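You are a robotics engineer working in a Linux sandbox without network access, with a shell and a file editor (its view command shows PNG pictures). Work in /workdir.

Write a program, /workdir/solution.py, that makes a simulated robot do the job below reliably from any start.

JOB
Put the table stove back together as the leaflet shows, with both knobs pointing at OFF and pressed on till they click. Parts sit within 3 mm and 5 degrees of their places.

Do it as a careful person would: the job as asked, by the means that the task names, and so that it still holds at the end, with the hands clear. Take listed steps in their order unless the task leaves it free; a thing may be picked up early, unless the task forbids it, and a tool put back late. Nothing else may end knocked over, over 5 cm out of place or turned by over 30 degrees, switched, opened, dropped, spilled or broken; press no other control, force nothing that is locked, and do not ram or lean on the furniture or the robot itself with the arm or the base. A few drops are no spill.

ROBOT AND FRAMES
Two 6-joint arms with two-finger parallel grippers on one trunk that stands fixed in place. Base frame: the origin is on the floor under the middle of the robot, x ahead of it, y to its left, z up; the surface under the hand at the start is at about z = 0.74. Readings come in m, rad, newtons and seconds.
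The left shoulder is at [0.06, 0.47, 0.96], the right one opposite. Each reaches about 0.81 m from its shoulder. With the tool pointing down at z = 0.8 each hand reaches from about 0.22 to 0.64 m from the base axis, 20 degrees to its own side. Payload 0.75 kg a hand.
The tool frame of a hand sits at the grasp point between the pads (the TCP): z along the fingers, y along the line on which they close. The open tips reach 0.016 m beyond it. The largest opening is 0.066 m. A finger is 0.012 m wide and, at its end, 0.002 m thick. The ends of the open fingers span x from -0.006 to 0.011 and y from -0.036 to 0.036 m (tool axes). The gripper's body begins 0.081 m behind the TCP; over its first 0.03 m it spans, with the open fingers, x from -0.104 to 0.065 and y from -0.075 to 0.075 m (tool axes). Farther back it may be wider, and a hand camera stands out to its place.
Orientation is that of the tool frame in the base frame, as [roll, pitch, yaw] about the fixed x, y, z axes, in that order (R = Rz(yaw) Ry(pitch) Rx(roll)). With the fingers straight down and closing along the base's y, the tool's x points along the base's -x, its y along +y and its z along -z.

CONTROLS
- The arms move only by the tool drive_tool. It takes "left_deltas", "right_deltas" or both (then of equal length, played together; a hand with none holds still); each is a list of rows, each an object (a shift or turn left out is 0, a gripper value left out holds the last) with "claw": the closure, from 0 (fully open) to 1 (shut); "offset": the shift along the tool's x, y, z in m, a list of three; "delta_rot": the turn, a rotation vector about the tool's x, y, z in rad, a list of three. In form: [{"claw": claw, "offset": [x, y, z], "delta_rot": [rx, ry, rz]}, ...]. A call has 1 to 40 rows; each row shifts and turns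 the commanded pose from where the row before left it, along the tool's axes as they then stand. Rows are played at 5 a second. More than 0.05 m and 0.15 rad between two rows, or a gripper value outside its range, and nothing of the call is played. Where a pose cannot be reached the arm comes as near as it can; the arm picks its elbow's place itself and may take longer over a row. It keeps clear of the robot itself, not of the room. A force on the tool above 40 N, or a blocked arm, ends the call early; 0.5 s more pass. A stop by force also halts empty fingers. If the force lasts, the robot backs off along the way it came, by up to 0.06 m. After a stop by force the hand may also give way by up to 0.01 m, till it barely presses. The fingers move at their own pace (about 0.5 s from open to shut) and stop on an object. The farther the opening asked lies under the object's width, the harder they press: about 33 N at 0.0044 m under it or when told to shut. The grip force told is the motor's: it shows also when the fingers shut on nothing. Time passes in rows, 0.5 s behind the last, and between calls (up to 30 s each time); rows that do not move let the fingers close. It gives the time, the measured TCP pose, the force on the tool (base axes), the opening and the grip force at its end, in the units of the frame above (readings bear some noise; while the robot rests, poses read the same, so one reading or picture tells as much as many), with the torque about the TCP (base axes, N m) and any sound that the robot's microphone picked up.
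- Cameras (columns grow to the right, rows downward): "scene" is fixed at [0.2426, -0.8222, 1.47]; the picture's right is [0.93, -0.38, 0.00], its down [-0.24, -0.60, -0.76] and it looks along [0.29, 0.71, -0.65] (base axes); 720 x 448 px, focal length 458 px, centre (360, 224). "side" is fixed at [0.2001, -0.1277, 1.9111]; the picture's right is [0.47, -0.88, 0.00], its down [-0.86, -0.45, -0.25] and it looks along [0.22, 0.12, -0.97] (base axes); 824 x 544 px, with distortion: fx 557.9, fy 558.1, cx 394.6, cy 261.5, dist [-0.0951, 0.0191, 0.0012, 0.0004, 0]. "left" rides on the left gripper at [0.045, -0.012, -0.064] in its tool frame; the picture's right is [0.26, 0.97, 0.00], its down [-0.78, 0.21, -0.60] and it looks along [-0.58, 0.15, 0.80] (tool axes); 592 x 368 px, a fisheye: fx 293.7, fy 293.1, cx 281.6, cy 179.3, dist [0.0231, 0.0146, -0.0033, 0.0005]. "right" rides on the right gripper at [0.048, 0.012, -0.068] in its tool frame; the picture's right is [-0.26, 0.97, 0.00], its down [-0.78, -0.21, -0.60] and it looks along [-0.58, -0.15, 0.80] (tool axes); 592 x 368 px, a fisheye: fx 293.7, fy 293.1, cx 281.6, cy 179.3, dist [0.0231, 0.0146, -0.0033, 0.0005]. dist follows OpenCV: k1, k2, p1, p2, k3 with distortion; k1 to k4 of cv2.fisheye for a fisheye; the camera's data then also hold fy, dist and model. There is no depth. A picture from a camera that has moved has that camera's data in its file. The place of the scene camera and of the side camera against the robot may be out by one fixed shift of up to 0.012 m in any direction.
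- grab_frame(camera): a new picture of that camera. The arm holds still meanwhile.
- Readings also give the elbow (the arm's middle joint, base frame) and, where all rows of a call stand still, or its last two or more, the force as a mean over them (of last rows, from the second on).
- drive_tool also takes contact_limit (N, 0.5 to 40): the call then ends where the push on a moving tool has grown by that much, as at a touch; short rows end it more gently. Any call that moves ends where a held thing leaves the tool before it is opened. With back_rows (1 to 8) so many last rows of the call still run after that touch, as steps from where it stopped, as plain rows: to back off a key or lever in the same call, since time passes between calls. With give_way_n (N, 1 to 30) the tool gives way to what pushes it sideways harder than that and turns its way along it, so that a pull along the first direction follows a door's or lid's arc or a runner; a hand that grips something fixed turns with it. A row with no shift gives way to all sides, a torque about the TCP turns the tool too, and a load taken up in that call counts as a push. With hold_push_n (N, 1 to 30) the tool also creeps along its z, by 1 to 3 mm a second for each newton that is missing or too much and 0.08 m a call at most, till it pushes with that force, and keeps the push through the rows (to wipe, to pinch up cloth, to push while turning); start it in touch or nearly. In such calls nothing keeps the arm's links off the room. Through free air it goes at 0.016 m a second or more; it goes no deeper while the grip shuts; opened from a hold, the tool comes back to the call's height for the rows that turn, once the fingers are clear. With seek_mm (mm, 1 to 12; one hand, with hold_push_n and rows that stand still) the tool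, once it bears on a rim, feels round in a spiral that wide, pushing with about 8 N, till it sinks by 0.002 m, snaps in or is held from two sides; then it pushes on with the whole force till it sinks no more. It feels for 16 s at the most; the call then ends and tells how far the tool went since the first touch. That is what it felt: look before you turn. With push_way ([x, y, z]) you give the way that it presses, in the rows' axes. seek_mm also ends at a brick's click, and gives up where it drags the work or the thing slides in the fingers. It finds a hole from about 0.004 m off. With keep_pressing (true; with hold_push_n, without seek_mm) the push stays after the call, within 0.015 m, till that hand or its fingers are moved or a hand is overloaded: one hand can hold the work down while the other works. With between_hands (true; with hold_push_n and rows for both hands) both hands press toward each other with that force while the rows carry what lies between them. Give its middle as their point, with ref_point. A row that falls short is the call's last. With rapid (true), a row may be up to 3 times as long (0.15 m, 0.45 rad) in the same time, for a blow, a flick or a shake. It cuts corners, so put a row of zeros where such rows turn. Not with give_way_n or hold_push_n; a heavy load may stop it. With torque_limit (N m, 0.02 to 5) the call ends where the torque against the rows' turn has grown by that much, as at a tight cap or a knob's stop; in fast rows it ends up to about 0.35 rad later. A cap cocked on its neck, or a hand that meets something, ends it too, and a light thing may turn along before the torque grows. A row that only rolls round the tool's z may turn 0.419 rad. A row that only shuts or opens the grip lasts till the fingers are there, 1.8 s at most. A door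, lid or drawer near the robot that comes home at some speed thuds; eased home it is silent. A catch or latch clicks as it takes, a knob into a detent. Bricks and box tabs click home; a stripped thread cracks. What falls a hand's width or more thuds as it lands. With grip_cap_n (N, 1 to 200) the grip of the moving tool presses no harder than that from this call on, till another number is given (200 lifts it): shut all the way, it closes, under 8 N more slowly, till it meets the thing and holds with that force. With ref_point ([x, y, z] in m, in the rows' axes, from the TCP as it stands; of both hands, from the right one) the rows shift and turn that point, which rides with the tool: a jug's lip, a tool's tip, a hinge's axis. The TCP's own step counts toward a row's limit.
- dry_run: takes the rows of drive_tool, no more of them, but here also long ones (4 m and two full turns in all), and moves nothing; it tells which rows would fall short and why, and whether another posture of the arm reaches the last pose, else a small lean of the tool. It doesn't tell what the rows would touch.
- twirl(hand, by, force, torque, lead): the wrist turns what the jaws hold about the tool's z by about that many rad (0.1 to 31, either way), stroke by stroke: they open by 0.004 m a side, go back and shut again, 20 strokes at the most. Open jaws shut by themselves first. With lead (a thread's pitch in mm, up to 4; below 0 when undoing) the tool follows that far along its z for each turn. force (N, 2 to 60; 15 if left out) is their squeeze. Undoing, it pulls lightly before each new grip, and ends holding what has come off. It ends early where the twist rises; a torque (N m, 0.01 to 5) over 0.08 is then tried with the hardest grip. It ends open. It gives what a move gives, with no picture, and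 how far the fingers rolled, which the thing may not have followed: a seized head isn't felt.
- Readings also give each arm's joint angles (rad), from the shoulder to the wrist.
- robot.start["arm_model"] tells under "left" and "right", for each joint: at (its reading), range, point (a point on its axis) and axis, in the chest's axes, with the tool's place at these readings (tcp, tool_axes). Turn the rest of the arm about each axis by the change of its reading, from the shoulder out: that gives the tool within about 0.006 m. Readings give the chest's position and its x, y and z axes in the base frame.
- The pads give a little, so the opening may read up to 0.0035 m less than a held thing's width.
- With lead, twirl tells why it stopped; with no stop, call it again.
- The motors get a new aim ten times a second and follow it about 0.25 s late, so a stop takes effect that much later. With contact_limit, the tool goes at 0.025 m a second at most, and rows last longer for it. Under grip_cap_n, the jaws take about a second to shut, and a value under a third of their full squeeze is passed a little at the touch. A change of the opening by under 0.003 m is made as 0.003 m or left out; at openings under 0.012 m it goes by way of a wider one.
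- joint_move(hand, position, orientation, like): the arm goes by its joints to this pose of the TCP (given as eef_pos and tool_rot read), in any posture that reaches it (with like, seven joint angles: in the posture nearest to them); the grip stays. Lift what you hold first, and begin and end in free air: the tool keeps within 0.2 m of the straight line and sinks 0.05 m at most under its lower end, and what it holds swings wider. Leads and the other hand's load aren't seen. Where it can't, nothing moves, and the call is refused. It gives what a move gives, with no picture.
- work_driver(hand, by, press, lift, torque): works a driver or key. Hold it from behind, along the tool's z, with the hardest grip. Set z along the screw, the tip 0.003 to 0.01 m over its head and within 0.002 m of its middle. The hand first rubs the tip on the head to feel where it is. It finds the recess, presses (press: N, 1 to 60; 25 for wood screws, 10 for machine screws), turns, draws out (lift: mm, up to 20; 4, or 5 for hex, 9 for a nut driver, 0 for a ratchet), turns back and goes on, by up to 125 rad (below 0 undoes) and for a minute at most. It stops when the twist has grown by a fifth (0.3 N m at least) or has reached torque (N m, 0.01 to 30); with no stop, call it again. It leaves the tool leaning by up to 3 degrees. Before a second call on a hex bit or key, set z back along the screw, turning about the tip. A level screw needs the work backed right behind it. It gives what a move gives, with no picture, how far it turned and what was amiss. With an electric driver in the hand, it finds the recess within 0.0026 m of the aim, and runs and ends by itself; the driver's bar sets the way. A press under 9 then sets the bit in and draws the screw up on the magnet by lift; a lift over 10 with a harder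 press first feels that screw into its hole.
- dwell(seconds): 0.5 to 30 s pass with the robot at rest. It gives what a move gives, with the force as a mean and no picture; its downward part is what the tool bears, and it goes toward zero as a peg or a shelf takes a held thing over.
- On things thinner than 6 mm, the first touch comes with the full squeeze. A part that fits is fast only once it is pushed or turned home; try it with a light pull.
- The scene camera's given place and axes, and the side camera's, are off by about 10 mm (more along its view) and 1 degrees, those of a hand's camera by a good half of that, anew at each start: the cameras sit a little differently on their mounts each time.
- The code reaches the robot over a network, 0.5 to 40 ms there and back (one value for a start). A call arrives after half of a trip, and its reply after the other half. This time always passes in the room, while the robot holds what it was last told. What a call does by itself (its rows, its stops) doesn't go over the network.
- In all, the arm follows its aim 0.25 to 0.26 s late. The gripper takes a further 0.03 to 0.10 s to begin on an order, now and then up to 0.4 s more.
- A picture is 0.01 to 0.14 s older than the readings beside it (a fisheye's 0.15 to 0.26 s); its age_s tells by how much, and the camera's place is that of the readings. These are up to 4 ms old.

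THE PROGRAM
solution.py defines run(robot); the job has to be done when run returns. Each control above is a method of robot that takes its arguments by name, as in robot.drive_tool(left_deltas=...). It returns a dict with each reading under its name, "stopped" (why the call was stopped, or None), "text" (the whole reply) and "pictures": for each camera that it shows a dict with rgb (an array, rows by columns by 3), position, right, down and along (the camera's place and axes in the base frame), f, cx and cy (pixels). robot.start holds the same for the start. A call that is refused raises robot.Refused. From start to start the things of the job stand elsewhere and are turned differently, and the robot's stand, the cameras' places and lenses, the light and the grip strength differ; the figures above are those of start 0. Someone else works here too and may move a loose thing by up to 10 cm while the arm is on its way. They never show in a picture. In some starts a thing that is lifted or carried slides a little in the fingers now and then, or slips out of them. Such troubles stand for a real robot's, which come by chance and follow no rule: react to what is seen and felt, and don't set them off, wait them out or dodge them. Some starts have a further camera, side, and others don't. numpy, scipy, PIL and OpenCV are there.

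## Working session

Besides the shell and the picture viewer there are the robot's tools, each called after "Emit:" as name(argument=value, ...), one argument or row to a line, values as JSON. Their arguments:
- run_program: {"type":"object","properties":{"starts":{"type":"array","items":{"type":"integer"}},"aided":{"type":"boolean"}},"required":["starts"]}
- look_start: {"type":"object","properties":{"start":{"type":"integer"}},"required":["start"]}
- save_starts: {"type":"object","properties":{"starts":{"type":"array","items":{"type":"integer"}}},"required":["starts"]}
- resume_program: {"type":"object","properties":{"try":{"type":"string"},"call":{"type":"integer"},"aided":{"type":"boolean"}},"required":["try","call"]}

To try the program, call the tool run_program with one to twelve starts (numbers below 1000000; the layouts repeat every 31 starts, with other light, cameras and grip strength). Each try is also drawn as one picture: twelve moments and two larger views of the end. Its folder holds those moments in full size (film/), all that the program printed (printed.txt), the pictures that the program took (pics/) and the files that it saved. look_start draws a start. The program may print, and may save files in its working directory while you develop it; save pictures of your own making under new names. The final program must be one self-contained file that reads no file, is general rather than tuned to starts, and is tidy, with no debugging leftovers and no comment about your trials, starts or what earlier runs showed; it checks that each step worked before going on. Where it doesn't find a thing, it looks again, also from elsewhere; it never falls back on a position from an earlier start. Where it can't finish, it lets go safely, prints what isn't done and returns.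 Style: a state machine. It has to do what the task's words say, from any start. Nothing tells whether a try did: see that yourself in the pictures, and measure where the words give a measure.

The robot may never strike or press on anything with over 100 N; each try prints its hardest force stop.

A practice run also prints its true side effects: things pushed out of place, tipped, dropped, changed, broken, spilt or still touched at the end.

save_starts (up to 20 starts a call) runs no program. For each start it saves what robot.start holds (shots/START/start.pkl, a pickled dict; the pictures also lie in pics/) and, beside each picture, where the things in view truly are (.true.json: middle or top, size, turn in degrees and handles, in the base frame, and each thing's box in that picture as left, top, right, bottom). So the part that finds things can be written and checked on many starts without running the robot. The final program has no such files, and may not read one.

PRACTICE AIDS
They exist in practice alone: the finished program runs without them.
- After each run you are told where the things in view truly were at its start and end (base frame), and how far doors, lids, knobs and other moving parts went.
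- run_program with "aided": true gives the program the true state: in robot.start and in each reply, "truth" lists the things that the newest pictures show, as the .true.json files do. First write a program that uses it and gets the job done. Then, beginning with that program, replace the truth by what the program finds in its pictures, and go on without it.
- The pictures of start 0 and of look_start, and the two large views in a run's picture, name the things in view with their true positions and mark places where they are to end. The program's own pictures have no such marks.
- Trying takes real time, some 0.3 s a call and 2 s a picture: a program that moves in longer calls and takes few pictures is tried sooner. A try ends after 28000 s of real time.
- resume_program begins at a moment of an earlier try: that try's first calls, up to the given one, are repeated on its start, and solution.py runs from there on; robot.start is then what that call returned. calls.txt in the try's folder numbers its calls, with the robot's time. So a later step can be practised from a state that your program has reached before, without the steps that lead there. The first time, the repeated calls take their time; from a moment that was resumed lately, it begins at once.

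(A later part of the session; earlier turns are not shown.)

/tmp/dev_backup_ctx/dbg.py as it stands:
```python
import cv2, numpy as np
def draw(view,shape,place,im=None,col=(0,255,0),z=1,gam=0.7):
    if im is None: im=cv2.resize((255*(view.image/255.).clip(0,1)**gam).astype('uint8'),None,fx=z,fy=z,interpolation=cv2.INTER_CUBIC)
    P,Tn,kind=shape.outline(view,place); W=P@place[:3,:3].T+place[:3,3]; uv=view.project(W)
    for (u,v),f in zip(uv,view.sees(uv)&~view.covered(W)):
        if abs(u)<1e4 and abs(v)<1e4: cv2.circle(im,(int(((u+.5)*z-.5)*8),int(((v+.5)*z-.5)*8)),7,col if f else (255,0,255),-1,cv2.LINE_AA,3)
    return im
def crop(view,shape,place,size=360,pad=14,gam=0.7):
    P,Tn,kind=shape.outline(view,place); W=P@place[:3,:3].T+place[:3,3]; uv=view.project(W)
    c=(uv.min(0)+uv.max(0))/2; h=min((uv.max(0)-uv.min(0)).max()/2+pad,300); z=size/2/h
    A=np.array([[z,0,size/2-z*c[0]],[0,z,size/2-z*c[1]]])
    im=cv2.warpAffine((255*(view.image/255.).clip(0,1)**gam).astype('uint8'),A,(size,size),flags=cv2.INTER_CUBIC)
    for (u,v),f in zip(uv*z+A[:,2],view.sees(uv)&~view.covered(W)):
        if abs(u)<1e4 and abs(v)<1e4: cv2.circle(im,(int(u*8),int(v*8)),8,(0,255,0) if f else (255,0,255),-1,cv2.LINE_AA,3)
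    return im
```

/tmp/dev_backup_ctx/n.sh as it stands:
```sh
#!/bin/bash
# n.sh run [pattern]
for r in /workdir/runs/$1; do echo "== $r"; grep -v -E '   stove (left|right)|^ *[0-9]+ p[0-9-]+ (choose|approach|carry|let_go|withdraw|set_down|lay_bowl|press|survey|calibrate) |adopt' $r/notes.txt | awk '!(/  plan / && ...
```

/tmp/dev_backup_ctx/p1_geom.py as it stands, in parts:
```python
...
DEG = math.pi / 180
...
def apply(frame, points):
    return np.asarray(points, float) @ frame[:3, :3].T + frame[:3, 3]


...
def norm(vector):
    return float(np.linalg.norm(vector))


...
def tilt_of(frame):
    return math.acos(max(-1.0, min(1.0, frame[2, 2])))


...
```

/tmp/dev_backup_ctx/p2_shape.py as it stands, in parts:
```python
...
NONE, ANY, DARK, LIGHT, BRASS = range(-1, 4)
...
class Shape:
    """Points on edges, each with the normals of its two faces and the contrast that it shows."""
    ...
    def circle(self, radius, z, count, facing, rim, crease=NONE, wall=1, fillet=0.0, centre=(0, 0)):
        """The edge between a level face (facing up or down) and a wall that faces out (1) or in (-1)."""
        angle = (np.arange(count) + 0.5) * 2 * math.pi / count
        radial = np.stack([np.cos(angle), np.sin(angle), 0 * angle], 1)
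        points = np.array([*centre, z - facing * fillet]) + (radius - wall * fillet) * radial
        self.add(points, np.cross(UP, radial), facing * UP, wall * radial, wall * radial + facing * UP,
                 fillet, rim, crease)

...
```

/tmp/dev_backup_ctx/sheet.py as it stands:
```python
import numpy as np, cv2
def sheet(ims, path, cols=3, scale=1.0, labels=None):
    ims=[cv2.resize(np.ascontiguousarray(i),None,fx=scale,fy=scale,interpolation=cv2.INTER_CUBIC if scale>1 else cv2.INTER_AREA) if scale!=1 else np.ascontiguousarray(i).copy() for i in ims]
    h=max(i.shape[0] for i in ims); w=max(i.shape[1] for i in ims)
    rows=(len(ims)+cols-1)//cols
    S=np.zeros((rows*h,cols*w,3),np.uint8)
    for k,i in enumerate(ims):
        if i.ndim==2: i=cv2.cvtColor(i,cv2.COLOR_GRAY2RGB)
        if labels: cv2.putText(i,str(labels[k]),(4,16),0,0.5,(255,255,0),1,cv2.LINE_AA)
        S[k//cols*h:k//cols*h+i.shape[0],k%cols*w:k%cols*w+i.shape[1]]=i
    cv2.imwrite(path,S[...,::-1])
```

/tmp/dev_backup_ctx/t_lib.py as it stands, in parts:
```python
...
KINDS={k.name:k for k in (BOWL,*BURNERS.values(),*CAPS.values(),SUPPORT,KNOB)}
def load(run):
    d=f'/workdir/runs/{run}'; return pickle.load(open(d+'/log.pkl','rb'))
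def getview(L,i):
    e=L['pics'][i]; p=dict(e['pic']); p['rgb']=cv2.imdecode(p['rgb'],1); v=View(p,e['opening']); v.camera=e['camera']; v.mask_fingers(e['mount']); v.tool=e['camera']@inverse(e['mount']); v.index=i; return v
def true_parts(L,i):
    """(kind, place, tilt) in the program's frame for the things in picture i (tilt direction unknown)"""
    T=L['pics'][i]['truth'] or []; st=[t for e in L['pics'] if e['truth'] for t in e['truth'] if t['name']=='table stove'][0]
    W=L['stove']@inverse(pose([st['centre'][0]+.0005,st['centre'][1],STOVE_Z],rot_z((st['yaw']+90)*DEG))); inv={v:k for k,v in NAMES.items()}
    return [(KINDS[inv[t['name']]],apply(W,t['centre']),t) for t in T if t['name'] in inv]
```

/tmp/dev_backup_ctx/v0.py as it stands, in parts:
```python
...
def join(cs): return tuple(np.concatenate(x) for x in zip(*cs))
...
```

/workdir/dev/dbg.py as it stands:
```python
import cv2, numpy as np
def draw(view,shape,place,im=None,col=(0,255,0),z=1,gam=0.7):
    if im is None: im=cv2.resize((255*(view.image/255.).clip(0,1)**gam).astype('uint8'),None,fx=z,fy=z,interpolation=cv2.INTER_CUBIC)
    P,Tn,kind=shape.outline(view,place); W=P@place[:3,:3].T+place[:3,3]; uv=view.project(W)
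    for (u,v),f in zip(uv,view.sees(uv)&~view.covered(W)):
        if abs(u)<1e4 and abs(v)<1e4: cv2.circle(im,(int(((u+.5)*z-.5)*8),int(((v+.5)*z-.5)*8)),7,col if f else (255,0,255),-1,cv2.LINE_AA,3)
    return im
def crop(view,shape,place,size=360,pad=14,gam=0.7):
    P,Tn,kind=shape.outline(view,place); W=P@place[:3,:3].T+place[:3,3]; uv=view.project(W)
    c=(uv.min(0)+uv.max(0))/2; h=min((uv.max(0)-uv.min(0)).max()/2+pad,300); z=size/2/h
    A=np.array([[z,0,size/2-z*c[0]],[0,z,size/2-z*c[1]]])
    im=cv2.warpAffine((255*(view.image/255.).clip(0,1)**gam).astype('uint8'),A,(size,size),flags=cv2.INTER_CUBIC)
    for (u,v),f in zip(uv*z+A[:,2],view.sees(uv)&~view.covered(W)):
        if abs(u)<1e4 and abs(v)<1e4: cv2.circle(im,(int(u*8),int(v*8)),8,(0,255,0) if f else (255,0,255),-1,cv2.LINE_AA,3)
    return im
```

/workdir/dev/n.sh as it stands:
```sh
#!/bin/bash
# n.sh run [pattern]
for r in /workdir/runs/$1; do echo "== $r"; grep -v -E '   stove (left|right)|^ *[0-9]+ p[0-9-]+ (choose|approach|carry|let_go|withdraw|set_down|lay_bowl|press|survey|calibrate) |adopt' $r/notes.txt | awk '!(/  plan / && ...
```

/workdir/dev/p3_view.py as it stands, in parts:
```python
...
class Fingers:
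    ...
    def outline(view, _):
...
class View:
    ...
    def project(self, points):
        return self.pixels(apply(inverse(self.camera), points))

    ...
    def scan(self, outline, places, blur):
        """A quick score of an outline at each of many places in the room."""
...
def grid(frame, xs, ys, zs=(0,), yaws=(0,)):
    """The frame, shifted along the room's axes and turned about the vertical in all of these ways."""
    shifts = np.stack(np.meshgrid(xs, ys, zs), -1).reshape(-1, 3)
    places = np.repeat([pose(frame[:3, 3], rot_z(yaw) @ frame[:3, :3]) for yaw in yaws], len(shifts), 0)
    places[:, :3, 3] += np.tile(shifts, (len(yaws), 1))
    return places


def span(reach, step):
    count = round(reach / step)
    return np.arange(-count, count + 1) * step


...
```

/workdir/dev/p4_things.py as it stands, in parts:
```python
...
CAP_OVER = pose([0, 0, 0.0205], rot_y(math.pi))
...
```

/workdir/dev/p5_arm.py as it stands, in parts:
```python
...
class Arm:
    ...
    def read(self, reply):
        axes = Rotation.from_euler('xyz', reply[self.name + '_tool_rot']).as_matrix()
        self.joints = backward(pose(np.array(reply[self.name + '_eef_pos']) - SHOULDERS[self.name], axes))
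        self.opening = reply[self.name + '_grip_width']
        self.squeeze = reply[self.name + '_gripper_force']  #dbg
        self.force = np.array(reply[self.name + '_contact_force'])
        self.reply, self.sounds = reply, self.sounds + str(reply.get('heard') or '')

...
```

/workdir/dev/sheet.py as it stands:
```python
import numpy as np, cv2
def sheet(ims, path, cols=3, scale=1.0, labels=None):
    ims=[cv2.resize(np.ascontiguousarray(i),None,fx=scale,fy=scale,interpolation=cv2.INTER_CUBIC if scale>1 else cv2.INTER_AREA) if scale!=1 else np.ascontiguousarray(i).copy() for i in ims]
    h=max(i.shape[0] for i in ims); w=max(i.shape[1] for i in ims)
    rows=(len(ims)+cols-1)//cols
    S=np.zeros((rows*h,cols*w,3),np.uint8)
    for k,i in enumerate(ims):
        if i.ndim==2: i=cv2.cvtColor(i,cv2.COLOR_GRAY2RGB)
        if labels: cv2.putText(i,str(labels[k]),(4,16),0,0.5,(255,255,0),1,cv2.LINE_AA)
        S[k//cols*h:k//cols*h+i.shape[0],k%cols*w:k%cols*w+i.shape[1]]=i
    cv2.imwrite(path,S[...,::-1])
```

```bash
cd /workdir/dev; ./n.sh 035_start0 'plan|pre |closed|load|after|!!|TROUBLE|spigot|NO PLAN|find|check_stove|down' | cut -c1-170 | sed -n '12,200p'
```

```text
p27 load w 5.6 q0.88/60 [-0.5 0.6 -1.6 -5.8 -8.2] TRUE [0.9 1.2 0.1] tilt 28 yaw -167 z -26
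p28 load w 5.6 q0.80/56 [0.3 -1. -0.1 -3.5 4.7] TRUE [0.9 -0.1 0.3] tilt 18 yaw 95 z 12
p29 after q0.79/81 [-0.7 1.9 0.1] tilt 0.6 yaw -10.0 TRUE [-0.2 2.4 -0.7] tilt 0 yaw 94 z -17
p29 plan left cost 0.26 lean 0>79 final False
p30 pre left small burner s0.67 q0.84/51 at [-183. 196.5 -40.9] tilt 1 moved [-0.6 0.3 -0.3]
p30 closed 44.9 33 [-0.2 0.5 -0.6]
p31 load w 44.9 q0.86/43 [0.3 0.3 0. -19.9 -0.9] TRUE [0.5 -0.7 0.9] tilt 0 yaw -85 z -14
p32 load w 44.9 q0.84/42 [-0.7 0.3 -0.2 -11.5 -39.5] TRUE [2. 2.6 -1.4] tilt 79 yaw -125 z 19
p32 down [-0.3 -0.2 0.8]
p33 after q0.96/53 [4.4 -1.9 -0.6] tilt 80.3 yaw -108.7 TRUE [5. 1. -0.7] tilt 80 yaw -121 z -15
p33 plan left cost 0.49 lean 50>50 final False
p34 pre left small burner s0.72 q0.90/53 at [-80.3 191.3 19.7] tilt 79 moved [-0.1 3.5 -0.9]
p34 plan left cost 0.57 lean 51>50 final False
p34 closed 43.9 33 [-0.2 -0.3 0.1]
p35 load w 43.9 q0.78/40 [-1.3 -0.4 -0.9 16.6 -0.3] TRUE [2. -0.3 0.1] tilt 80 yaw -122 z 29
p36 load w 43.9 q0.68/34 [0.5 0.3 -0.1 -36.2 39.3] TRUE [3. 1.3 -1.1] tilt 179 yaw -64 z 57
p36 down [0.2 -0.5 0.8]
p37 after q0.84/58 [-0.4 -0.7 1.8] tilt 176.1 yaw 39.5 TRUE [2. 1. -0.5] tilt 180 yaw -65 z 0
p37 plan left cost 0.48 lean 1>5 final False
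p38 pre left small burner s0.75 q0.91/64 at [-82.6 190.1 21.3] tilt 178 moved [2.1 -0.3 -1.]
p38 plan left cost 0.78 lean 3>5 final False
p38 closed 44.2 33 [0. -0.7 -0.7]
p39 load w 44.2 q0.85/40 [0.2 0.9 -0. -4.8 38.4] TRUE [0.1 0.3 -0.4] tilt 180 yaw -65 z 44
p40 load w 44.2 q0.83/39 [-0.6 -0.4 -0.5 -3.9 -8.1] TRUE [0.9 -0.7 0.1] tilt 179 yaw -1 z -1
p40 down [1.8 1.3 -1.] (-1.7,-1.6,4.2)F22 (-1.4,-1.8,3.8)F29
p40 !! left stopped in row 2 (left hand): the force on the tool passed its limit at 42 N (the readings are from after the stop); the commanded pose is now the measured on
p41 after q0.87/60 [-2.8 -3.7 1.9] tilt 177.6 yaw 31.5 TRUE [-2.5 -4.2 -0.5] tilt 180 yaw -2 z -60
p41 plan left cost 2.26 lean 37>66 final False
p42 pre left small burner s0.69 q0.84/59 at [-186.2 192.5 -40.2] tilt 179 moved [-0.1 -0.2 -2.6]
p42 plan left cost 2.40 lean 36>66 final False
p42 closed 44.9 33 [-0.9 1.3 -0.5]
p43 load w 44.9 q0.79/42 [-0.2 -0.1 -0.5 6. 14.1] TRUE [0.9 -0.6 -0.] tilt 180 yaw -3 z -14
p44 load w 44.9 q0.85/45 [0.5 -0.4 0.1 1. 6.2] TRUE [2.1 1.2 -0.8] tilt 79 yaw 81 z 25
p44 down [-0.2 0.5 0.6]
p45 after q0.83/57 [-2.6 0.4 -1.1] tilt 80.1 yaw 79.3 TRUE [-1. 1. -0.7] tilt 80 yaw 81 z -11
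p45 plan left cost 0.94 lean 30>50 final False
p46 pre left small burner s0.73 q0.86/74 at [-85.3 190.9 19.6] tilt 81 moved [1.9 0.4 -0.5]
p46 plan left cost 0.95 lean 31>50 final False
p46 closed 43.9 33 [0.4 -0.4 1.5]
p47 load w 43.9 q0.82/56 [-0.1 0.9 -0. 1.6 -16.4] TRUE [0.2 -0. 0.8] tilt 80 yaw 82 z 34
p48 load w 43.9 q0.90/60 [-1.5 -1.4 0.5 2.6 7.2] TRUE [1.2 0.5 -0.2] tilt 0 yaw -94 z 18
p48 down [0.6 0.1 0.4] (-1.1,0.4,0.8)F4
p49 after q0.95/69 [2.1 2.7 -0.5] tilt 0.4 yaw 70.0 TRUE [3. 1. -0.5] tilt 0 yaw -94 z 0
p49 plan left cost 0.11 lean 10>10 final True
p50 pre left small burner s0.72 q0.88/58 at [-98.2 191. 19.6] tilt 0 moved [-0.4 -1.8 -0.4]
p50 closed 44.9 33 [-0.4 -0.1 -0.1]
p51 load w 44.9 q0.94/51 [-0.3 0.5 0.4 0.9 -4.6] TRUE [0.8 -0.5 0.6] tilt 0 yaw -93 z 44
p52 load w 44.9 q0.81/44 [-0.2 -0.2 -0.2 -2.7 5.3] TRUE [0.5 -0.4 -0.2] tilt 0 yaw -63 z 20
p52 down [-0.7 -0.2 -1.3] (0.2,0.9,25.3)F2 (-0.3,0.2,21.6)F2 (0.2,-0.6,17.1)F2 (0.5,-0.9,15.4)F4 (-0.1,0.0,10.1)F1 (0.7,-0.6,7.9)F3 (0.2,0.4,3.7)F-0 (0.3,-0.6,2.1)F3
p53 after q0.89/58 [1.2 -0. 0.] tilt 0.2 yaw -9.9 TRUE [1.8 -0.4 -0.5] tilt 0 yaw -63 z -23
p53 plan right cost 0.17 lean 5>63 final False
p54 pre right large burner s0.69 q0.88/49 at [-202.5 -199.4 -40.5] tilt 0 moved [0.1 0.2 -1.2]
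p54 closed 55.4 33 [0.9 0.3 0.3]
p55 load w 55.4 q0.80/37 [0.2 0.3 0.7 -5.8 -22.5] TRUE [0.2 0.9 0.2] tilt 0 yaw 67 z -14
p56 load w 55.4 q0.85/39 [-0. -0.1 0.8 8.3 23.8] TRUE [1. -1.8 -0.8] tilt 69 yaw -74 z 17
p56 down [0.3 0.2 -0.1] (-1.1,-0.5,0.8)F1
p57 after q0.90/56 [0.1 -0.5 -0.9] tilt 69.9 yaw -79.8 TRUE [1. 0. -0.4] tilt 70 yaw -73 z -17
p57 plan right cost 0.67 lean 50>60 final False
p58 pre right large burner s0.66 q0.87/40 at [-83.5 -191. 23.1] tilt 70 moved [1.6 -0.7 0.]
p58 plan right cost 0.66 lean 55>55 final False
p58 closed 55.4 32 [0. 0.4 0.4]
p59 load w 55.4 q0.66/33 [-0.7 0.4 -1.3 13.5 11.3] TRUE [0.1 -0.8 -0.] tilt 70 yaw -73 z 26
p60 load w 55.4 q0.82/40 [-0.8 0.1 0.6 5. 9.4] TRUE [1. -0.5 -1.5] tilt 179 yaw -95 z 57
p60 down [-0.3 -0.3 -0.6] (-0.1,0.4,2.4)F5
p61 after q0.85/60 [0.6 -0.6 -0.2] tilt 178.7 yaw -42.4 TRUE [1. 0. -0.5] tilt 180 yaw -94 z 0
p61 plan right cost 0.71 lean 4>5 final False
p62 pre right large burner s0.64 q0.77/56 at [-84.1 -190.3 19.9] tilt 178 moved [0.5 -0.1 -0.4]
p62 plan right cost 0.79 lean 3>5 final False
p62 closed 56.8 33 [-1. 0.2 -1.]
p63 load w 56.8 q0.77/47 [0.9 0.6 -1.9 15.3 -35.] TRUE [-0.2 0.9 -1.] tilt 179 yaw -94 z 43
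p64 load w 56.8 q0.75/46 [0.1 -0.2 0.1 -1.7 -13.] TRUE [2.2 -0.2 -1.4] tilt 179 yaw 163 z -2
p64 down [-0.6 0.3 0.2] (-0.4,0.7,1.4)F3
p65 after q0.84/61 [0.4 0.4 0.3] tilt 179.5 yaw -178.0 TRUE [2. 1. -0.5] tilt 180 yaw 164 z -60
p65 plan right cost 1.88 lean 44>67 final False
p66 pre right large burner s0.70 q0.87/53 at [-69. -368.7 -39.2] tilt 179 moved [0.6 0.7 -0.1]
p66 plan right cost 1.84 lean 44>67 final False
p66 closed 56.8 33 [-0.6 -0.3 -0.2]
p67 load w 56.8 q0.81/44 [0.4 0.3 0.3 -3.6 17.4] TRUE [0.7 0.1 -0.5] tilt 180 yaw 164 z -15
p68 load w 56.8 q0.89/48 [-0.5 0. -1.5 0.3 -16.] TRUE [0.4 -1.2 -0.8] tilt 70 yaw -103 z 11
p68 down [0.3 0. 0.6]
p69 after q0.81/58 [2.6 0.7 -2.] tilt 69.4 yaw -81.3 TRUE [3. 0. -0.4] tilt 69 yaw -102 z -23
p69 plan right cost 0.60 lean 34>35 final True
p70 pre right large burner s0.78 q0.93/71 at [-82. -190.9 23.8] tilt 70 moved [1.1 -1.3 2.]
p70 closed 55.4 33 [-0.1 0.6 0.7]
p71 load w 55.4 q0.94/58 [-0.6 0.3 -0.1 -3. 2.8] TRUE [-0. 1. -1.4] tilt 69 yaw -102 z 19
p72 load w 55.4 q0.90/56 [-0.8 -0.3 0.4 -0.5 -1.4] TRUE [0.9 0.4 -0.3] tilt 1 yaw -165 z 19
p72 down [-0.4 -0.2 0.6] (3.1,0.5,26.4)F2 (2.3,0.4,24.2)F2 (0.3,-0.4,21.0)F1 (0.3,-0.2,17.3)F4 (-0.1,-0.7,11.3)F2 (0.7,-0.3,7.3)F2 (0.7,-0.2,1.8)F2
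p73 after q0.94/58 [0.6 0.3 -0.] tilt 0.2 yaw 60.0 TRUE [0.8 0.4 -0.5] tilt 0 yaw -165 z -23
p73 plan left cost 0.17 lean 10>10 final True
p74 pre left small cap s0.72 q0.88/63 at [-228.6 107.5 -55.3] tilt 2 moved [1.1 -0.7 -1.3]
p74 spigot stage 0 False
p74 plan left cost 2.11 lean 23>83 final False
p75 pre left small cap s0.74 q1.00/48 at [-227.9 108.4 -47.3] tilt 177 moved [0.7 0.8 1.5]
p75 plan left cost 2.22 lean 25>83 final False
p75 closed 44.6 33 [0.6 -0.8 -0.4]
p76 load w 44.6 q1.00/36 [-0.1 1.1 -0.3 -5.6 -1.7] TRUE [-1.1 -0.6 -5.4] tilt 1 yaw -7 z -16
p77 load w 44.6 q1.00/36 [0.5 -0.2 -0. -1.5 0.9] TRUE [-0.4 -3.4 1.4] tilt 107 yaw -161 z 33
p77 check_stove left small cap
p81 load w 44.6 q1.00/36 [0.3 0.4 0.2 -1.8 1.] TRUE [-0.8 -3.2 1.2] tilt 108 yaw -162 z 34
p81 down [-0.3 -0.2 1.3]
p82 after q0.04/2 [-5.7 -5.8 -0.2] tilt 71.9 yaw -100.0 TRUE [2. 20. -15.] tilt 180 yaw -176 z 0
p82 find left small cap
p84 plan left cost 0.63 lean 0>0 final False
p85 pre left small cap s0.59 q0.71/50 at [-84.6 210.5 2.] tilt 1 moved [-0.3 0.3 0.9]
p85 spigot stage 1 False
p85 plan left cost 0.59 lean 4>5 final False
p85 closed 44.6 33 [0.5 0.8 -0.2]
p86 load w 44.6 q0.97/39 [-0.6 0.3 0.4 3. -8.7] TRUE [1.4 0.1 -0.7] tilt 179 yaw -176 z 44
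p87 load w 44.6 q1.00/40 [0.1 -0.4 -0.2 4.2 -2.2] TRUE [1.5 0.6 -0.5] tilt 179 yaw -147 z -29
p87 check_stove left small cap
p91 load w 44.6 q1.00/40 [0.1 -0.1 0.2 1.7 0.3] TRUE [1.9 0.3 -1.3] tilt 180 yaw -147 z -29
p91 down [0.1 -0.3 0.3] (-0.1,0.5,1.2)F4
p92 after q0.98/51 [0.1 0.7 0.8] tilt 179.7 yaw 31.4 TRUE [2. 1. -0.] tilt 180 yaw -147 z -60
p92 check_stove left small cap
p95 plan left cost 1.88 lean 30>78 final False
p96 pre left small cap s0.78 q1.00/52 at [-70.5 368.9 -51.5] tilt 179 moved [-0.7 -1.8 0.7]
p96 plan left cost 1.89 lean 30>78 final False
p96 closed 44.6 33 [0.1 -0.8 -0.1]
p97 load w 44.6 q1.00/36 [-0.5 -0.4 0.1 -0.1 -0.8] TRUE [2.4 1.8 -1.] tilt 180 yaw -146 z -15
p98 load w 44.6 q1.00/36 [-0.1 1.3 -0.3 -2.8 0.6] TRUE [0.6 0.2 0.1] tilt 72 yaw 136 z 31
p98 check_stove left small cap
p102 load w 44.6 q1.00/36 [0.2 0.1 0.2 -0.4 1.] TRUE [0.2 0.4 -0.3] tilt 72 yaw 135 z 30
p102 down [-0.2 0.5 -0.9] (-0.3,-0.4,1.1)F4
p103 after q0.08/4 [-8.4 -5.8 -3.] tilt 72.4 yaw -100.3 TRUE [3. 25. -15.] tilt 0 yaw 159 z 0
p103 find left small cap
p105 plan left cost 0.33 lean 10>10 final True
p106 pre left small cap s0.79 q0.96/68 at [-82.9 215.2 6.1] tilt 1 moved [0.1 0.6 0.7]
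p106 spigot stage 3 False
p106 plan left cost 0.29 lean 10>10 final True
p106 closed 44.6 33 [-0.4 0. -1.]
p107 load w 44.6 q0.87/48 [-0.2 0.2 -0.1 4.8 -3.8] TRUE [1.2 -0.7 1.1] tilt 1 yaw 160 z 44
p108 load w 44.6 q0.82/45 [-0.3 -0.3 0.2 3.1 0.4] TRUE [0.8 0.4 0.2] tilt 1 yaw -180 z 35
p108 down [-0.5 0.7 -0.3] (-0.9,-0.5,5.9)F2 (-0.4,-0.7,0.8)F2
p109 after q0.90/65 [1. -0.7 -0.3] tilt 0.5 yaw -10.0 TRUE [1.8 -0.4 -0.] tilt 0 yaw 179 z 11
p109 plan right cost 0.21 lean 10>10 final True
p110 pre right large cap s0.64 q0.77/54 at [-195.3 -90.2 -52.9] tilt 1 moved [-1. 0.3 2.4]
p110 spigot stage 0 False
p110 plan right cost 2.97 lean 25>83 final False
p111 pre right large cap s0.67 q0.88/42 at [-194.7 -90.2 -52.1] tilt 1 moved [0.6 -0.1 -5.8]
p111 plan right cost 2.35 lean 25>83 final False
p111 closed 56.8 32 [-0.8 -1.1 -0.4]
p112 load w 56.8 q0.88/35 [1.8 0.5 0.4 -0.4 3.3] TRUE [-0.4 0.7 -6.7] tilt 1 yaw 0 z -17
p113 load w 56.8 q0.97/39 [0.1 -0.5 -0.9 2.1 -0.4] TRUE [-0.4 4.3 1.4] tilt 108 yaw -132 z 37
p113 check_stove right large cap
p117 load w 56.8 q1.00/40 [0.2 0.1 -0.2 0.8 0.9] TRUE [-0.6 4.8 1.1] tilt 108 yaw -132 z 38
p117 down [0. -0.8 -0.4] (0.8,0.3,0.3)F4
p118 after q0.33/12 [-3.8 -1.2 -2.1] tilt 72.1 yaw 99.3 TRUE [8. -20. -20.7] tilt 180 yaw -155 z 0
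p118 find right large cap
p120 plan right cost 0.59 lean 0>0 final False
p121 pre right large cap s0.63 q0.78/52 at [-78.7 -210.9 3.1] tilt 1 moved [-0.6 0.1 1.8]
p121 spigot stage 1 False
p121 plan right cost 0.48 lean 1>0 final False
p121 closed 56.8 33 [0.1 -0.8 1.1]
p122 load w 56.8 q0.74/32 [-0.1 0.1 1.4 6.2 -5.9] TRUE [0.7 0.3 -0.9] tilt 179 yaw -155 z 43
p123 load w 56.8 q1.00/43 [0.5 -0.1 -0.6 -6.4 -2.1] TRUE [1.1 0.1 -2.1] tilt 179 yaw -176 z -29
p123 check_stove right large cap
p127 load w 56.8 q0.95/41 [0.2 0.3 -0.1 -3.6 -0.1] TRUE [1.3 0.3 -1.7] tilt 180 yaw -177 z -30
p127 down [0.6 -0.4 -0.5] (3.1,1.2,2.1)F5
p128 after q1.00/52 [-0.6 -0.3 2.5] tilt 179.3 yaw -21.9 TRUE [1. 0. -0.] tilt 180 yaw -177 z -60
p128 check_stove right large cap
p131 plan right cost 1.80 lean 30>78 final False
p132 pre right large cap s0.67 q0.88/42 at [-69.6 -369.4 -55.5] tilt 3 moved [0.8 0.9 -5.]
p132 plan right cost 1.94 lean 31>78 final False
p132 closed 56.4 33 [-0.4 -0.3 -0.5]
p133 load w 56.4 q1.00/40 [3.6 0. 0.8 1.5 7.] TRUE [1.3 -1.1 -3.4] tilt 180 yaw -171 z -15
p134 load w 56.4 q1.00/40 [0.4 -0.1 -0.7 1.9 0.4] TRUE [-0.3 0.6 -0.] tilt 70 yaw -114 z 33
p134 check_stove right large cap
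p138 load w 56.4 q1.00/40 [0.1 0.2 0.2 1.1 -0.6] TRUE [-0.1 1.3 -0.3] tilt 71 yaw -113 z 32
p138 down [0. 0.2 1.2]
p139 after q0.13/5 [-7.3 -5.1 -1.] tilt 72.5 yaw 100.2 TRUE [4. -28. -20.7] tilt 0 yaw -149 z 0
p139 find right large cap
p141 plan right cost 0.29 lean 10>10 final True
p142 pre right large cap s0.72 q0.87/61 at [-81.8 -219.2 6.7] tilt 1 moved [-0.2 -0.2 0.6]
p142 spigot stage 3 False
p142 plan right cost 0.26 lean 10>10 final True
p142 closed 56.4 33 [0.3 0.2 0.5]
p143 load w 56.4 q0.71/41 [-0.2 0.3 0. -6. -14.6] TRUE [1.4 0.7 1.6] tilt 0 yaw -149 z 46
p144 load w 56.4 q0.83/48 [-0.2 -0.2 0.2 -0.3 7.4] TRUE [0.6 -0.3 0.4] tilt 1 yaw -178 z 37
p144 down [-0.1 -1. -0.3] (1.1,0.7,6.9)F3 (0.3,0.4,2.3)F2
p145 after q0.93/65 [-0.3 -0.2 0.1] tilt 0.4 yaw 10.3 TRUE [-0.2 0.4 -0.] tilt 0 yaw -178 z 11
```

```bash
cd /workdir/dev; ./n.sh 035_start105 'plan|pre |closed|load|after|!!|TROUBLE|spigot|NO PLAN|find|down' | cut -c1-150 | grep -B9 -A9 TROUBLE; ./n.sh 035_start15 'plan|pre |closed|load|after|!!|TROUBLE|spigot|NO PLAN|find|down' | cut -c1-150 | grep -B7 -A9 TROUBLE;  ./n.sh '035_start*5' 'pre .*cap|after q0.[0-4]'| cut -c1-150
```

```text
p25 plan right cost 0.15 lean 25>35 final True
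p26 pre right drip bowl s0.82 q0.99/74 at [-196.7 -347.2 -49.9] tilt 1 moved [0.4 -1.2 1.3]
p26 closed 12.6 33 [0.3 -0.7 0.4]
p27 load w 5.6 q0.77/41 [5.4 -1. 0.9 -1.9 37.8] TRUE [1.7 1.4 -0.5] tilt 27 yaw -173 z -27
p28 load w 5.6 q0.73/41 [0.8 0.4 -1.4 13.9 11.6] TRUE [0.6 -0.2 -0.2] tilt 18 yaw 99 z 9
p29 after q0.90/95 [-1.3 0.7 0.7] tilt 0.4 yaw -10.0 TRUE [-0.2 2.4 -0.7] tilt 0 yaw 99 z -17
p29 plan left cost 0.25 lean 15>64 final False
p30 pre left small burner s0.75 q0.92/60 at [-179.9 194.3 -40.2] tilt 0 moved [-0.1 0.1 -0.6]
p30 closed 13.7 33 [-0.2 0.6 0.3]
p30 TROUBLE the grip missed
p30 find left small burner
p32 plan left cost 0.28 lean 15>64 final False
p33 pre left small burner s0.67 q0.82/54 at [-198.2 170.9 -40.4] tilt 1 moved [0.1 -0.4 -0.6]
p33 closed 43.7 33 [0.4 0.6 -0.1]
p34 load w 43.7 q0.82/46 [1.3 0.8 0.8 9.1 -6.6] TRUE [1. 0.5 0.4] tilt 0 yaw 166 z -18
p35 load w 43.7 q0.87/48 [0.9 -1.8 0.9 -3. 1.] TRUE [1.3 1.1 -0.5] tilt 79 yaw -73 z 24
p35 down [-0.1 -0.1 0.1] (-0.5,0.1,1.1)F3
p36 after q0.89/66 [-1.4 -0.1 -0.3] tilt 79.2 yaw 69.7 TRUE [-0. 1. -0.7] tilt 79 yaw -75 z -12
p36 plan left cost 0.53 lean 46>55 final False
--
p39 load w 43.7 q0.68/34 [-0.8 0. -0.7 5.8 6.4] TRUE [1.2 1.1 -1.3] tilt 179 yaw 176 z 58
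p39 down [-0. 0.4 0.2] (0.7,-0.4,2.7)F4 (0.7,-0.4,2.7)F4
p40 after q0.83/57 [1.1 0.3 1.5] tilt 179.4 yaw 159.6 TRUE [2. 0. -0.5] tilt 180 yaw 176 z 0
p40 plan left cost 0.64 lean 4>5 final False
p41 pre left small burner s0.75 q0.91/64 at [-83.7 189.9 20.5] tilt 180 moved [0.1 -0.3 -1.4]
p41 plan left cost 0.88 lean 5>5 final False
p41 closed 43.7 33 [-0.1 0.2 0.1]
p42 load w 43.7 q0.67/32 [1.3 -1.3 -0.5 6.1 15.1] TRUE [1.2 0.8 -1.] tilt 180 yaw 176 z 43
p42 !! left stopped in row 30 (left hand): the held thing left the tool; the commanded pose is now the measured one None
p42 TROUBLE stopped in row 30 (left hand): the held thing left the tool; the commanded pose is now the measured one
p42 find left small burner
p44 plan left cost 0.08 lean 6>5 final False
p45 pre left small burner s0.71 q0.87/60 at [-173.1 192. -38.5] tilt 178 moved [-0.5 -0.2 0.4]
p45 plan left cost 0.15 lean 6>5 final False
p45 closed 45.1 33 [0.9 -0.1 0.6]
p46 load w 45.1 q0.77/37 [-0.7 -0. 0.1 14.5 -0.5] TRUE [1.9 0.5 -0.7] tilt 180 yaw 44 z -17
p47 load w 45.1 q0.81/39 [0.4 0.6 0.1 -7. 10.3] TRUE [2. -0.2 -0.9] tilt 179 yaw -6 z -1
p47 down [-0.1 -0.3 0.8]
p48 after q0.84/58 [1.1 0.2 0.9] tilt 178.7 yaw 52.4 TRUE [0.8 -0.2 -0.5] tilt 180 yaw -6 z -60
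p55 load w 44.2 q0.82/23 [-0.4 -0.3 0.1 16.1 25.] TRUE [-0. 1. -0.5] tilt 78 yaw 83 z 23
p55 down [-0.5 0.4 -0.9] (0.4,-0.6,2.0)F3
p56 after q0.95/57 [-0.9 -3.3 -0.9] tilt 81.4 yaw -91.4 TRUE [0. -2. -0.7] tilt 80 yaw 85 z -11
p56 plan left cost 1.07 lean 28>55 final False
p57 pre left small burner s0.76 q0.90/77 at [-84.8 189.2 21.1] tilt 81 moved [0.4 2.4 0.3]
p57 closed 44.8 33 [0.3 0.6 -0.3]
p57 !! left stopped in row 6 (left hand): the held thing left the tool; the commanded pose is now the measured one None
p57 TROUBLE stopped in row 6 (left hand): the held thing left the tool; the commanded pose is now the measured one
p57 find left small burner
p59 plan left cost 0.31 lean 25>25 final True
p60 pre left small burner s0.67 q0.80/60 at [-82. 211.2 20.] tilt 0 moved [-0.3 -0.1 0.1]
p60 closed 44.2 33 [-0.2 -0.3 -1.2]
p61 load w 44.2 q0.84/54 [0.7 0.2 0.5 -4.8 4.4] TRUE [1. -0.6 0.2] tilt 0 yaw 82 z 42
p62 load w 44.2 q0.97/62 [0.1 -0.2 0.1 -0.5 0.4] TRUE [0.4 0.1 -0.3] tilt 0 yaw 72 z 15
p62 down [0.4 0.3 -0.8] (0.0,-0.5,28.2)F-2 (0.5,-1.6,26.5)F1 (-0.2,-0.6,20.5)F2 (-0.7,-0.1,17.8)F4 (-0.7,0.1,14.8)F2 (0.6,-0.3,9.9)F1 (1.2,-0.6,9.2)F3
p63 after q0.80/59 [0.4 -0.3 -0.] tilt 0.1 yaw -30.0 TRUE [0.8 -0.4 -0.5] tilt 0 yaw 73 z -23
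p63 plan right cost 0.20 lean 15>53 final False
--
p98 after q1.00/52 [0.4 0.3 0.8] tilt 179.7 yaw -22.2 TRUE [0.8 -0.3 -0.] tilt 180 yaw 124 z -60
p98 plan left cost 2.08 lean 20>88 final False
p99 pre left small cap s0.73 q0.96/46 at [-195.3 82.9 -49.9] tilt 178 moved [1.1 -1.7 2.4]
p99 plan left cost 1.98 lean 18>88 final False
p99 closed 44.4 33 [0.1 0.2 0.]
p100 load w 44.4 q1.00/38 [0.8 1.6 0.5 -2.7 2.4] TRUE [-0.6 1. -2.8] tilt 179 yaw 124 z -18
p100 !! left stopped in row 4 (left hand): the held thing left the tool; the commanded pose is now the measured one None
p100 TROUBLE stopped in row 4 (left hand): the held thing left the tool; the commanded pose is now the measured one
p100 find left small cap
p102 plan left cost 0.43 lean 25>25 final True
p103 pre left small cap s0.25 q0.37/27 at [-212.6 102.8 -49.8] tilt 27 moved [-8. 8.2 4.3]
p103 find left small cap
p105 plan left cost 0.45 lean 25>25 final True
p106 pre left small cap s0.55 q0.67/48 at [-198.6 123.1 -53.1] tilt 1 moved [-1.3 -0.9 0.9]
p106 spigot stage 2 False
p106 plan left cost 2.23 lean 39>68 final False
p106 closed 44.6 33 [0.4 -0.5 0.6]
== /workdir/runs/035_start105
p92 pre left small cap s0.78 q0.94/66 at [-184.8 105.1 -54.] tilt 1 moved [-0.1 -0.1 -0.2]
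p93 pre left small cap s0.63 q0.81/42 at [-185. 104.8 -47.5] tilt 180 moved [-0.2 -0.4 -0.1]
p96 after q0.13/7 [-6. -4.9 -0.8] tilt 71.5 yaw 69.6 TRUE [6. 14. -15.] tilt 180 yaw 169 z 0
p99 pre left small cap s0.65 q0.79/53 at [-79.6 203.9 2.6] tilt 0 moved [-0.4 0.3 1.]
p107 pre left small cap s0.76 q1.00/48 at [-182.8 105.9 -50.9] tilt 179 moved [1.1 0. -0.1]
p114 after q0.16/6 [-6. -5.7 -1.5] tilt 65.2 yaw -99.6 TRUE [5. 22. -14.1] tilt 0 yaw -73 z 0
p120 pre left small cap s0.76 q0.92/66 at [-80.5 211.8 6.3] tilt 1 moved [0.1 0. -0.1]
p124 pre right large cap s0.67 q0.82/58 at [-195.2 -90.2 -53.7] tilt 0 moved [0.1 -0.1 0.8]
p125 pre right large cap s0.60 q0.77/40 at [-195.1 -89.6 -47.6] tilt 180 moved [0. 0.6 -0.3]
p128 after q0.12/6 [-4.9 -2.7 -0.5] tilt 72.2 yaw 159.4 TRUE [-21. 7. -20.7] tilt 180 yaw -168 z 0
p131 pre right large cap s0.76 q1.00/48 at [-107. -183.2 -0.2] tilt 33 moved [0.2 0. -1.5]
p132 pre right large cap s0.76 q0.98/51 at [-107.3 -183.4 7.9] tilt 180 moved [2. 2.5 2.7]
p143 pre right large cap s0.68 q0.90/43 at [-71. -370.1 -53.8] tilt 4 moved [2. 0.4 -7.2]
p144 pre right large cap s0.69 q0.88/46 at [-72.1 -370.3 -48.1] tilt 170 moved [-1.5 -0.5 -0.8]
p145 pre right large cap s0.67 q0.88/42 at [-72.2 -370. -46.9] tilt 169 moved [-0.1 0.3 1.2]
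p152 after q0.02/1 [-6. -5.2 -1.] tilt 71.8 yaw -19.5 TRUE [-32. 10. -20.7] tilt 0 yaw -129 z 0
p158 pre right large cap s0.76 q0.92/65 at [-117.9 -180.8 5.8] tilt 0 moved [0.2 -0. -0.1]
== /workdir/runs/035_start15
p88 pre left small cap s0.78 q0.94/68 at [-196.7 83.9 -53.7] tilt 1 moved [0.1 -0.4 0.4]
p89 pre left small cap s0.70 q0.90/47 at [-196. 82.8 -47.] tilt 180 moved [0.7 -1.2 0.2]
p92 after q0.17/9 [-7.2 -6.3 -0.7] tilt 72.9 yaw -159.7 TRUE [-17. -4. -15.] tilt 180 yaw 130 z 0
p95 pre left small cap s0.62 q0.75/52 at [-103.8 185.9 2.9] tilt 1 moved [-0.4 0.5 1.5]
p99 pre left small cap s0.73 q0.96/46 at [-195.3 82.9 -49.9] tilt 178 moved [1.1 -1.7 2.4]
p103 pre left small cap s0.25 q0.37/27 at [-212.6 102.8 -49.8] tilt 27 moved [-8. 8.2 4.3]
p106 pre left small cap s0.55 q0.67/48 at [-198.6 123.1 -53.1] tilt 1 moved [-1.3 -0.9 0.9]
p109 after q0.08/4 [-5. -3.8 1.8] tilt 74.0 yaw -159.2 TRUE [-15. -5. -15.] tilt 180 yaw 93 z 0
p112 pre left small cap s0.59 q0.71/52 at [-101.1 184.9 2.1] tilt 0 moved [0. -0.1 0.6]
p116 pre right large cap s0.64 q0.77/56 at [-192.7 -95.3 -54.6] tilt 1 moved [1.9 0.7 -1.]
p119 after q0.12/6 [-6.1 -6.3 -1.8] tilt 73.0 yaw 170.2 TRUE [-18. 2. -20.7] tilt 180 yaw -161 z 0
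p122 pre right large cap s0.64 q0.78/54 at [-104. -188.4 2.5] tilt 0 moved [-0.3 0.3 0.8]
p126 pre right large cap s0.56 q0.73/35 at [-193.3 -95.5 -51.] tilt 179 moved [1.3 1.3 1.]
p133 after q0.05/2 [-5.4 -4.4 0.7] tilt 71.4 yaw -9.7 TRUE [-33. 7. -20.7] tilt 0 yaw 2 z 0
p139 pre right large cap s0.63 q0.76/55 at [-118.6 -183.6 6.2] tilt 0 moved [-0.3 -0.1 0.3]
```

```bash
cd /workdir/dev; cat > t_sp0.py <<'EOF'
exec(open('/workdir/dev/t_lib.py').read())
ims=[];labels=[]
for run in sys.argv[1:]:
    L=load(run)
    for k in L['keeps']:
        if 'cap' in k['kind'] and k['tag'] in('pre',):
            v=getview(L,k['pic']); kind=KINDS[k['kind']]; c=apply(k['place'],kind.middle)
            t=min([x for x in true_parts(L,k['pic']) if x[0] is kind],key=lambda x:norm(x[1]-c))[2]
            if t['tilt']<120: continue
            px=v.project(c).astype(int); im=cv2.copyMakeBorder(v.image,100,100,100,100,0)[px[1]+10:px[1]+190,px[0]+10:px[0]+190]
            im=cv2.resize((im*2.5).clip(0,255).astype('uint8'),(260,260)); ims.append(im); labels.append(f"{run[9:]} {k['pic']}")
sheet(ims,'/tmp/a.png',cols=6,labels=labels,scale=1)
EOF
OMP_NUM_THREADS=1 python t_sp0.py 035_start0 035_start105 035_start15
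```

```text
(no output)
```

View /tmp/a.png

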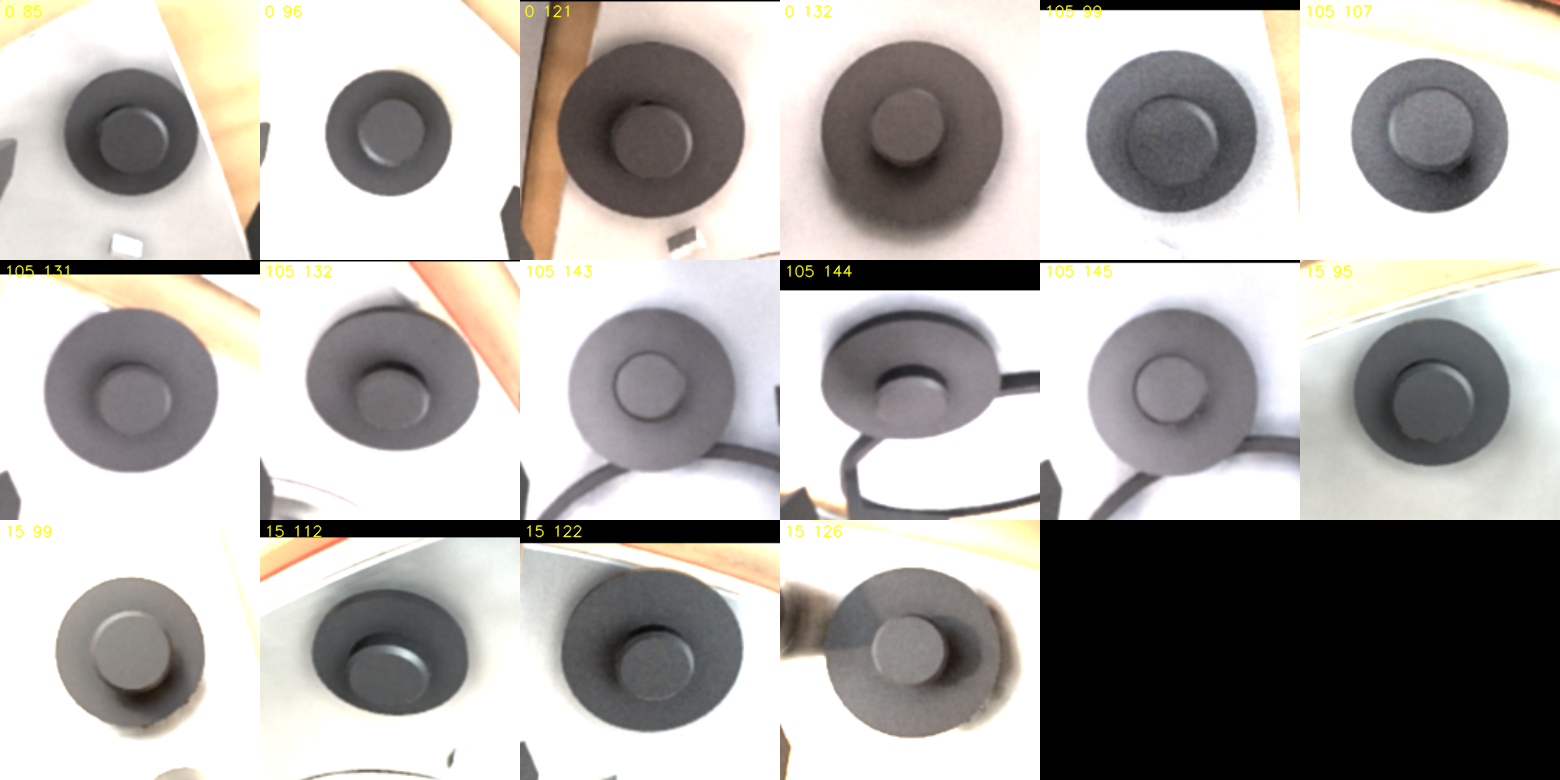

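```bash
cd /workdir/dev; cat > t_sp1.py <<'EOF'
exec(open('/workdir/dev/t_lib.py').read())
R=[]
for d in sorted(glob.glob('/workdir/runs/03[0-35-9]_*')+glob.glob('/workdir/runs/02[89]_*')):
    run=d.split('/')[-1]
    if not os.path.exists(d+'/log.pkl'): continue
    L=load(run)
    if not any(e['truth'] for e in L['pics']): continue
    for k in L['keeps']:
        if 'cap' in k['kind'] and k['tag'] in('pre','load','after','inspect'):
            kind=KINDS[k['kind']]; c=apply(k['place'],kind.middle); ts=[x for x in true_parts(L,k['pic']) if x[0] is kind]
            if not ts: continue
            _,tc,t=min(ts,key=lambda x:norm(x[1]-c))
            if norm(tc-c)>0.012: continue
            R.append(dict(run=run,pic=k['pic'],tag=k['tag'],kind=kind.name,place=k['place'],tilt=t['tilt'],true=tc,e=L['pics'][k['pic']],stove=L['stove']))
pickle.dump(R,open('/workdir/dev/caps.pkl','wb')); print(len(R))
EOF
cat > t_sp2.py <<'EOF'
exec(open('/workdir/dev/t_lib.py').read())
R=pickle.load(open('/workdir/dev/caps.pkl','rb')); out={}
S=Shape(); S.circle(12,0,48,-1,ANY,ANY)
for r in R:
    if r['tag']=='inspect' or 35<r['tilt']<140: continue
    v=getview({'pics':[r['e']]},0); p=r['place']; over=p if tilt_of(p)>90*DEG else p@CAP_OVER
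    places=grid(over,span(.005,.0005),span(.005,.0005)); o=S.outline(v,over)
    sc=[v.scan(o,places,b).max() for b in (1,1.5,2.5)]
    out.setdefault((r['tag'],r['tilt']>90),[]).append((*sc,r['run'],r['pic']))
for k,x in sorted(out.items()):
    print(k,len(x))
    for j in range(3):
        y=sorted(x,key=lambda a:a[j]*(1 if k[1] else -1)); print('   ',j,' '.join(f'{a[j]:.2f}({a[3][1:3]}_{a[3][9:]}:{a[4]})' for a in y[:5]),f'med {np.median([a[j] for a in x]):.2f}')
EOF
export OMP_NUM_THREADS=1; python t_sp1.py; python t_sp2.py
```

```text
540
('after', False) 86
    0 0.22(35_15:142) 0.21(28_10:45) 0.21(31_15:51) 0.20(30_10:47) 0.20(28_19:43) med 0.12
    1 0.25(30_10:47) 0.25(28_10:45) 0.22(35_15:142) 0.22(31_25:44) 0.22(33_45:64) med 0.14
    2 0.30(30_10:47) 0.29(28_10:45) 0.26(31_25:44) 0.24(30_28:43) 0.24(33_45:64) med 0.16
('after', True) 7
    0 0.32(35_105:106) 0.33(35_105:139) 0.36(35_15:125) 0.38(35_0:128) 0.38(35_0:92) med 0.38
    1 0.36(35_105:106) 0.36(35_105:139) 0.38(35_15:125) 0.41(35_0:92) 0.41(35_0:128) med 0.41
    2 0.37(35_15:125) 0.38(35_105:106) 0.38(35_105:139) 0.40(35_0:92) 0.43(35_0:128) med 0.40
('load', False) 191
    0 0.30(28_10:44) 0.29(35_15:140) 0.25(33_48:72) 0.25(31_2:45) 0.25(35_15:117) med 0.18
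    1 0.35(28_10:44) 0.32(35_15:140) 0.29(35_15:117) 0.28(31_18:47) 0.27(31_2:45) med 0.20
    2 0.37(28_10:44) 0.33(35_15:140) 0.32(35_15:117) 0.31(31_18:47) 0.31(31_15:49) med 0.22
('load', True) 24
    0 0.19(35_105:101) 0.23(35_0:133) 0.24(35_105:105) 0.26(35_0:127) 0.27(35_15:124) med 0.32
    1 0.25(35_105:105) 0.25(35_105:101) 0.27(35_0:133) 0.28(35_15:124) 0.29(35_0:127) med 0.36
    2 0.28(35_15:124) 0.30(35_105:105) 0.30(35_0:91) 0.30(35_0:87) 0.31(35_105:133) med 0.36
('pre', False) 123
    0 0.30(31_2:44) 0.27(35_15:89) 0.23(32_35:43) 0.23(32_38:45) 0.23(35_105:93) med 0.15
    1 0.32(31_2:44) 0.28(35_15:89) 0.25(32_35:43) 0.24(32_38:45) 0.24(32_32:48) med 0.18
    2 0.30(31_2:44) 0.28(35_15:89) 0.28(32_32:48) 0.27(32_35:43) 0.26(32_37:44) med 0.20
('pre', True) 16
    0 0.24(35_105:144) 0.28(35_105:131) 0.28(35_0:132) 0.31(35_15:99) 0.31(35_105:107) med 0.33
    1 0.23(35_105:144) 0.30(35_105:131) 0.32(35_15:99) 0.33(35_0:132) 0.34(35_15:126) med 0.36
    2 0.23(35_105:144) 0.32(35_105:131) 0.32(35_15:99) 0.35(35_15:126) 0.35(35_0:132) med 0.39
```

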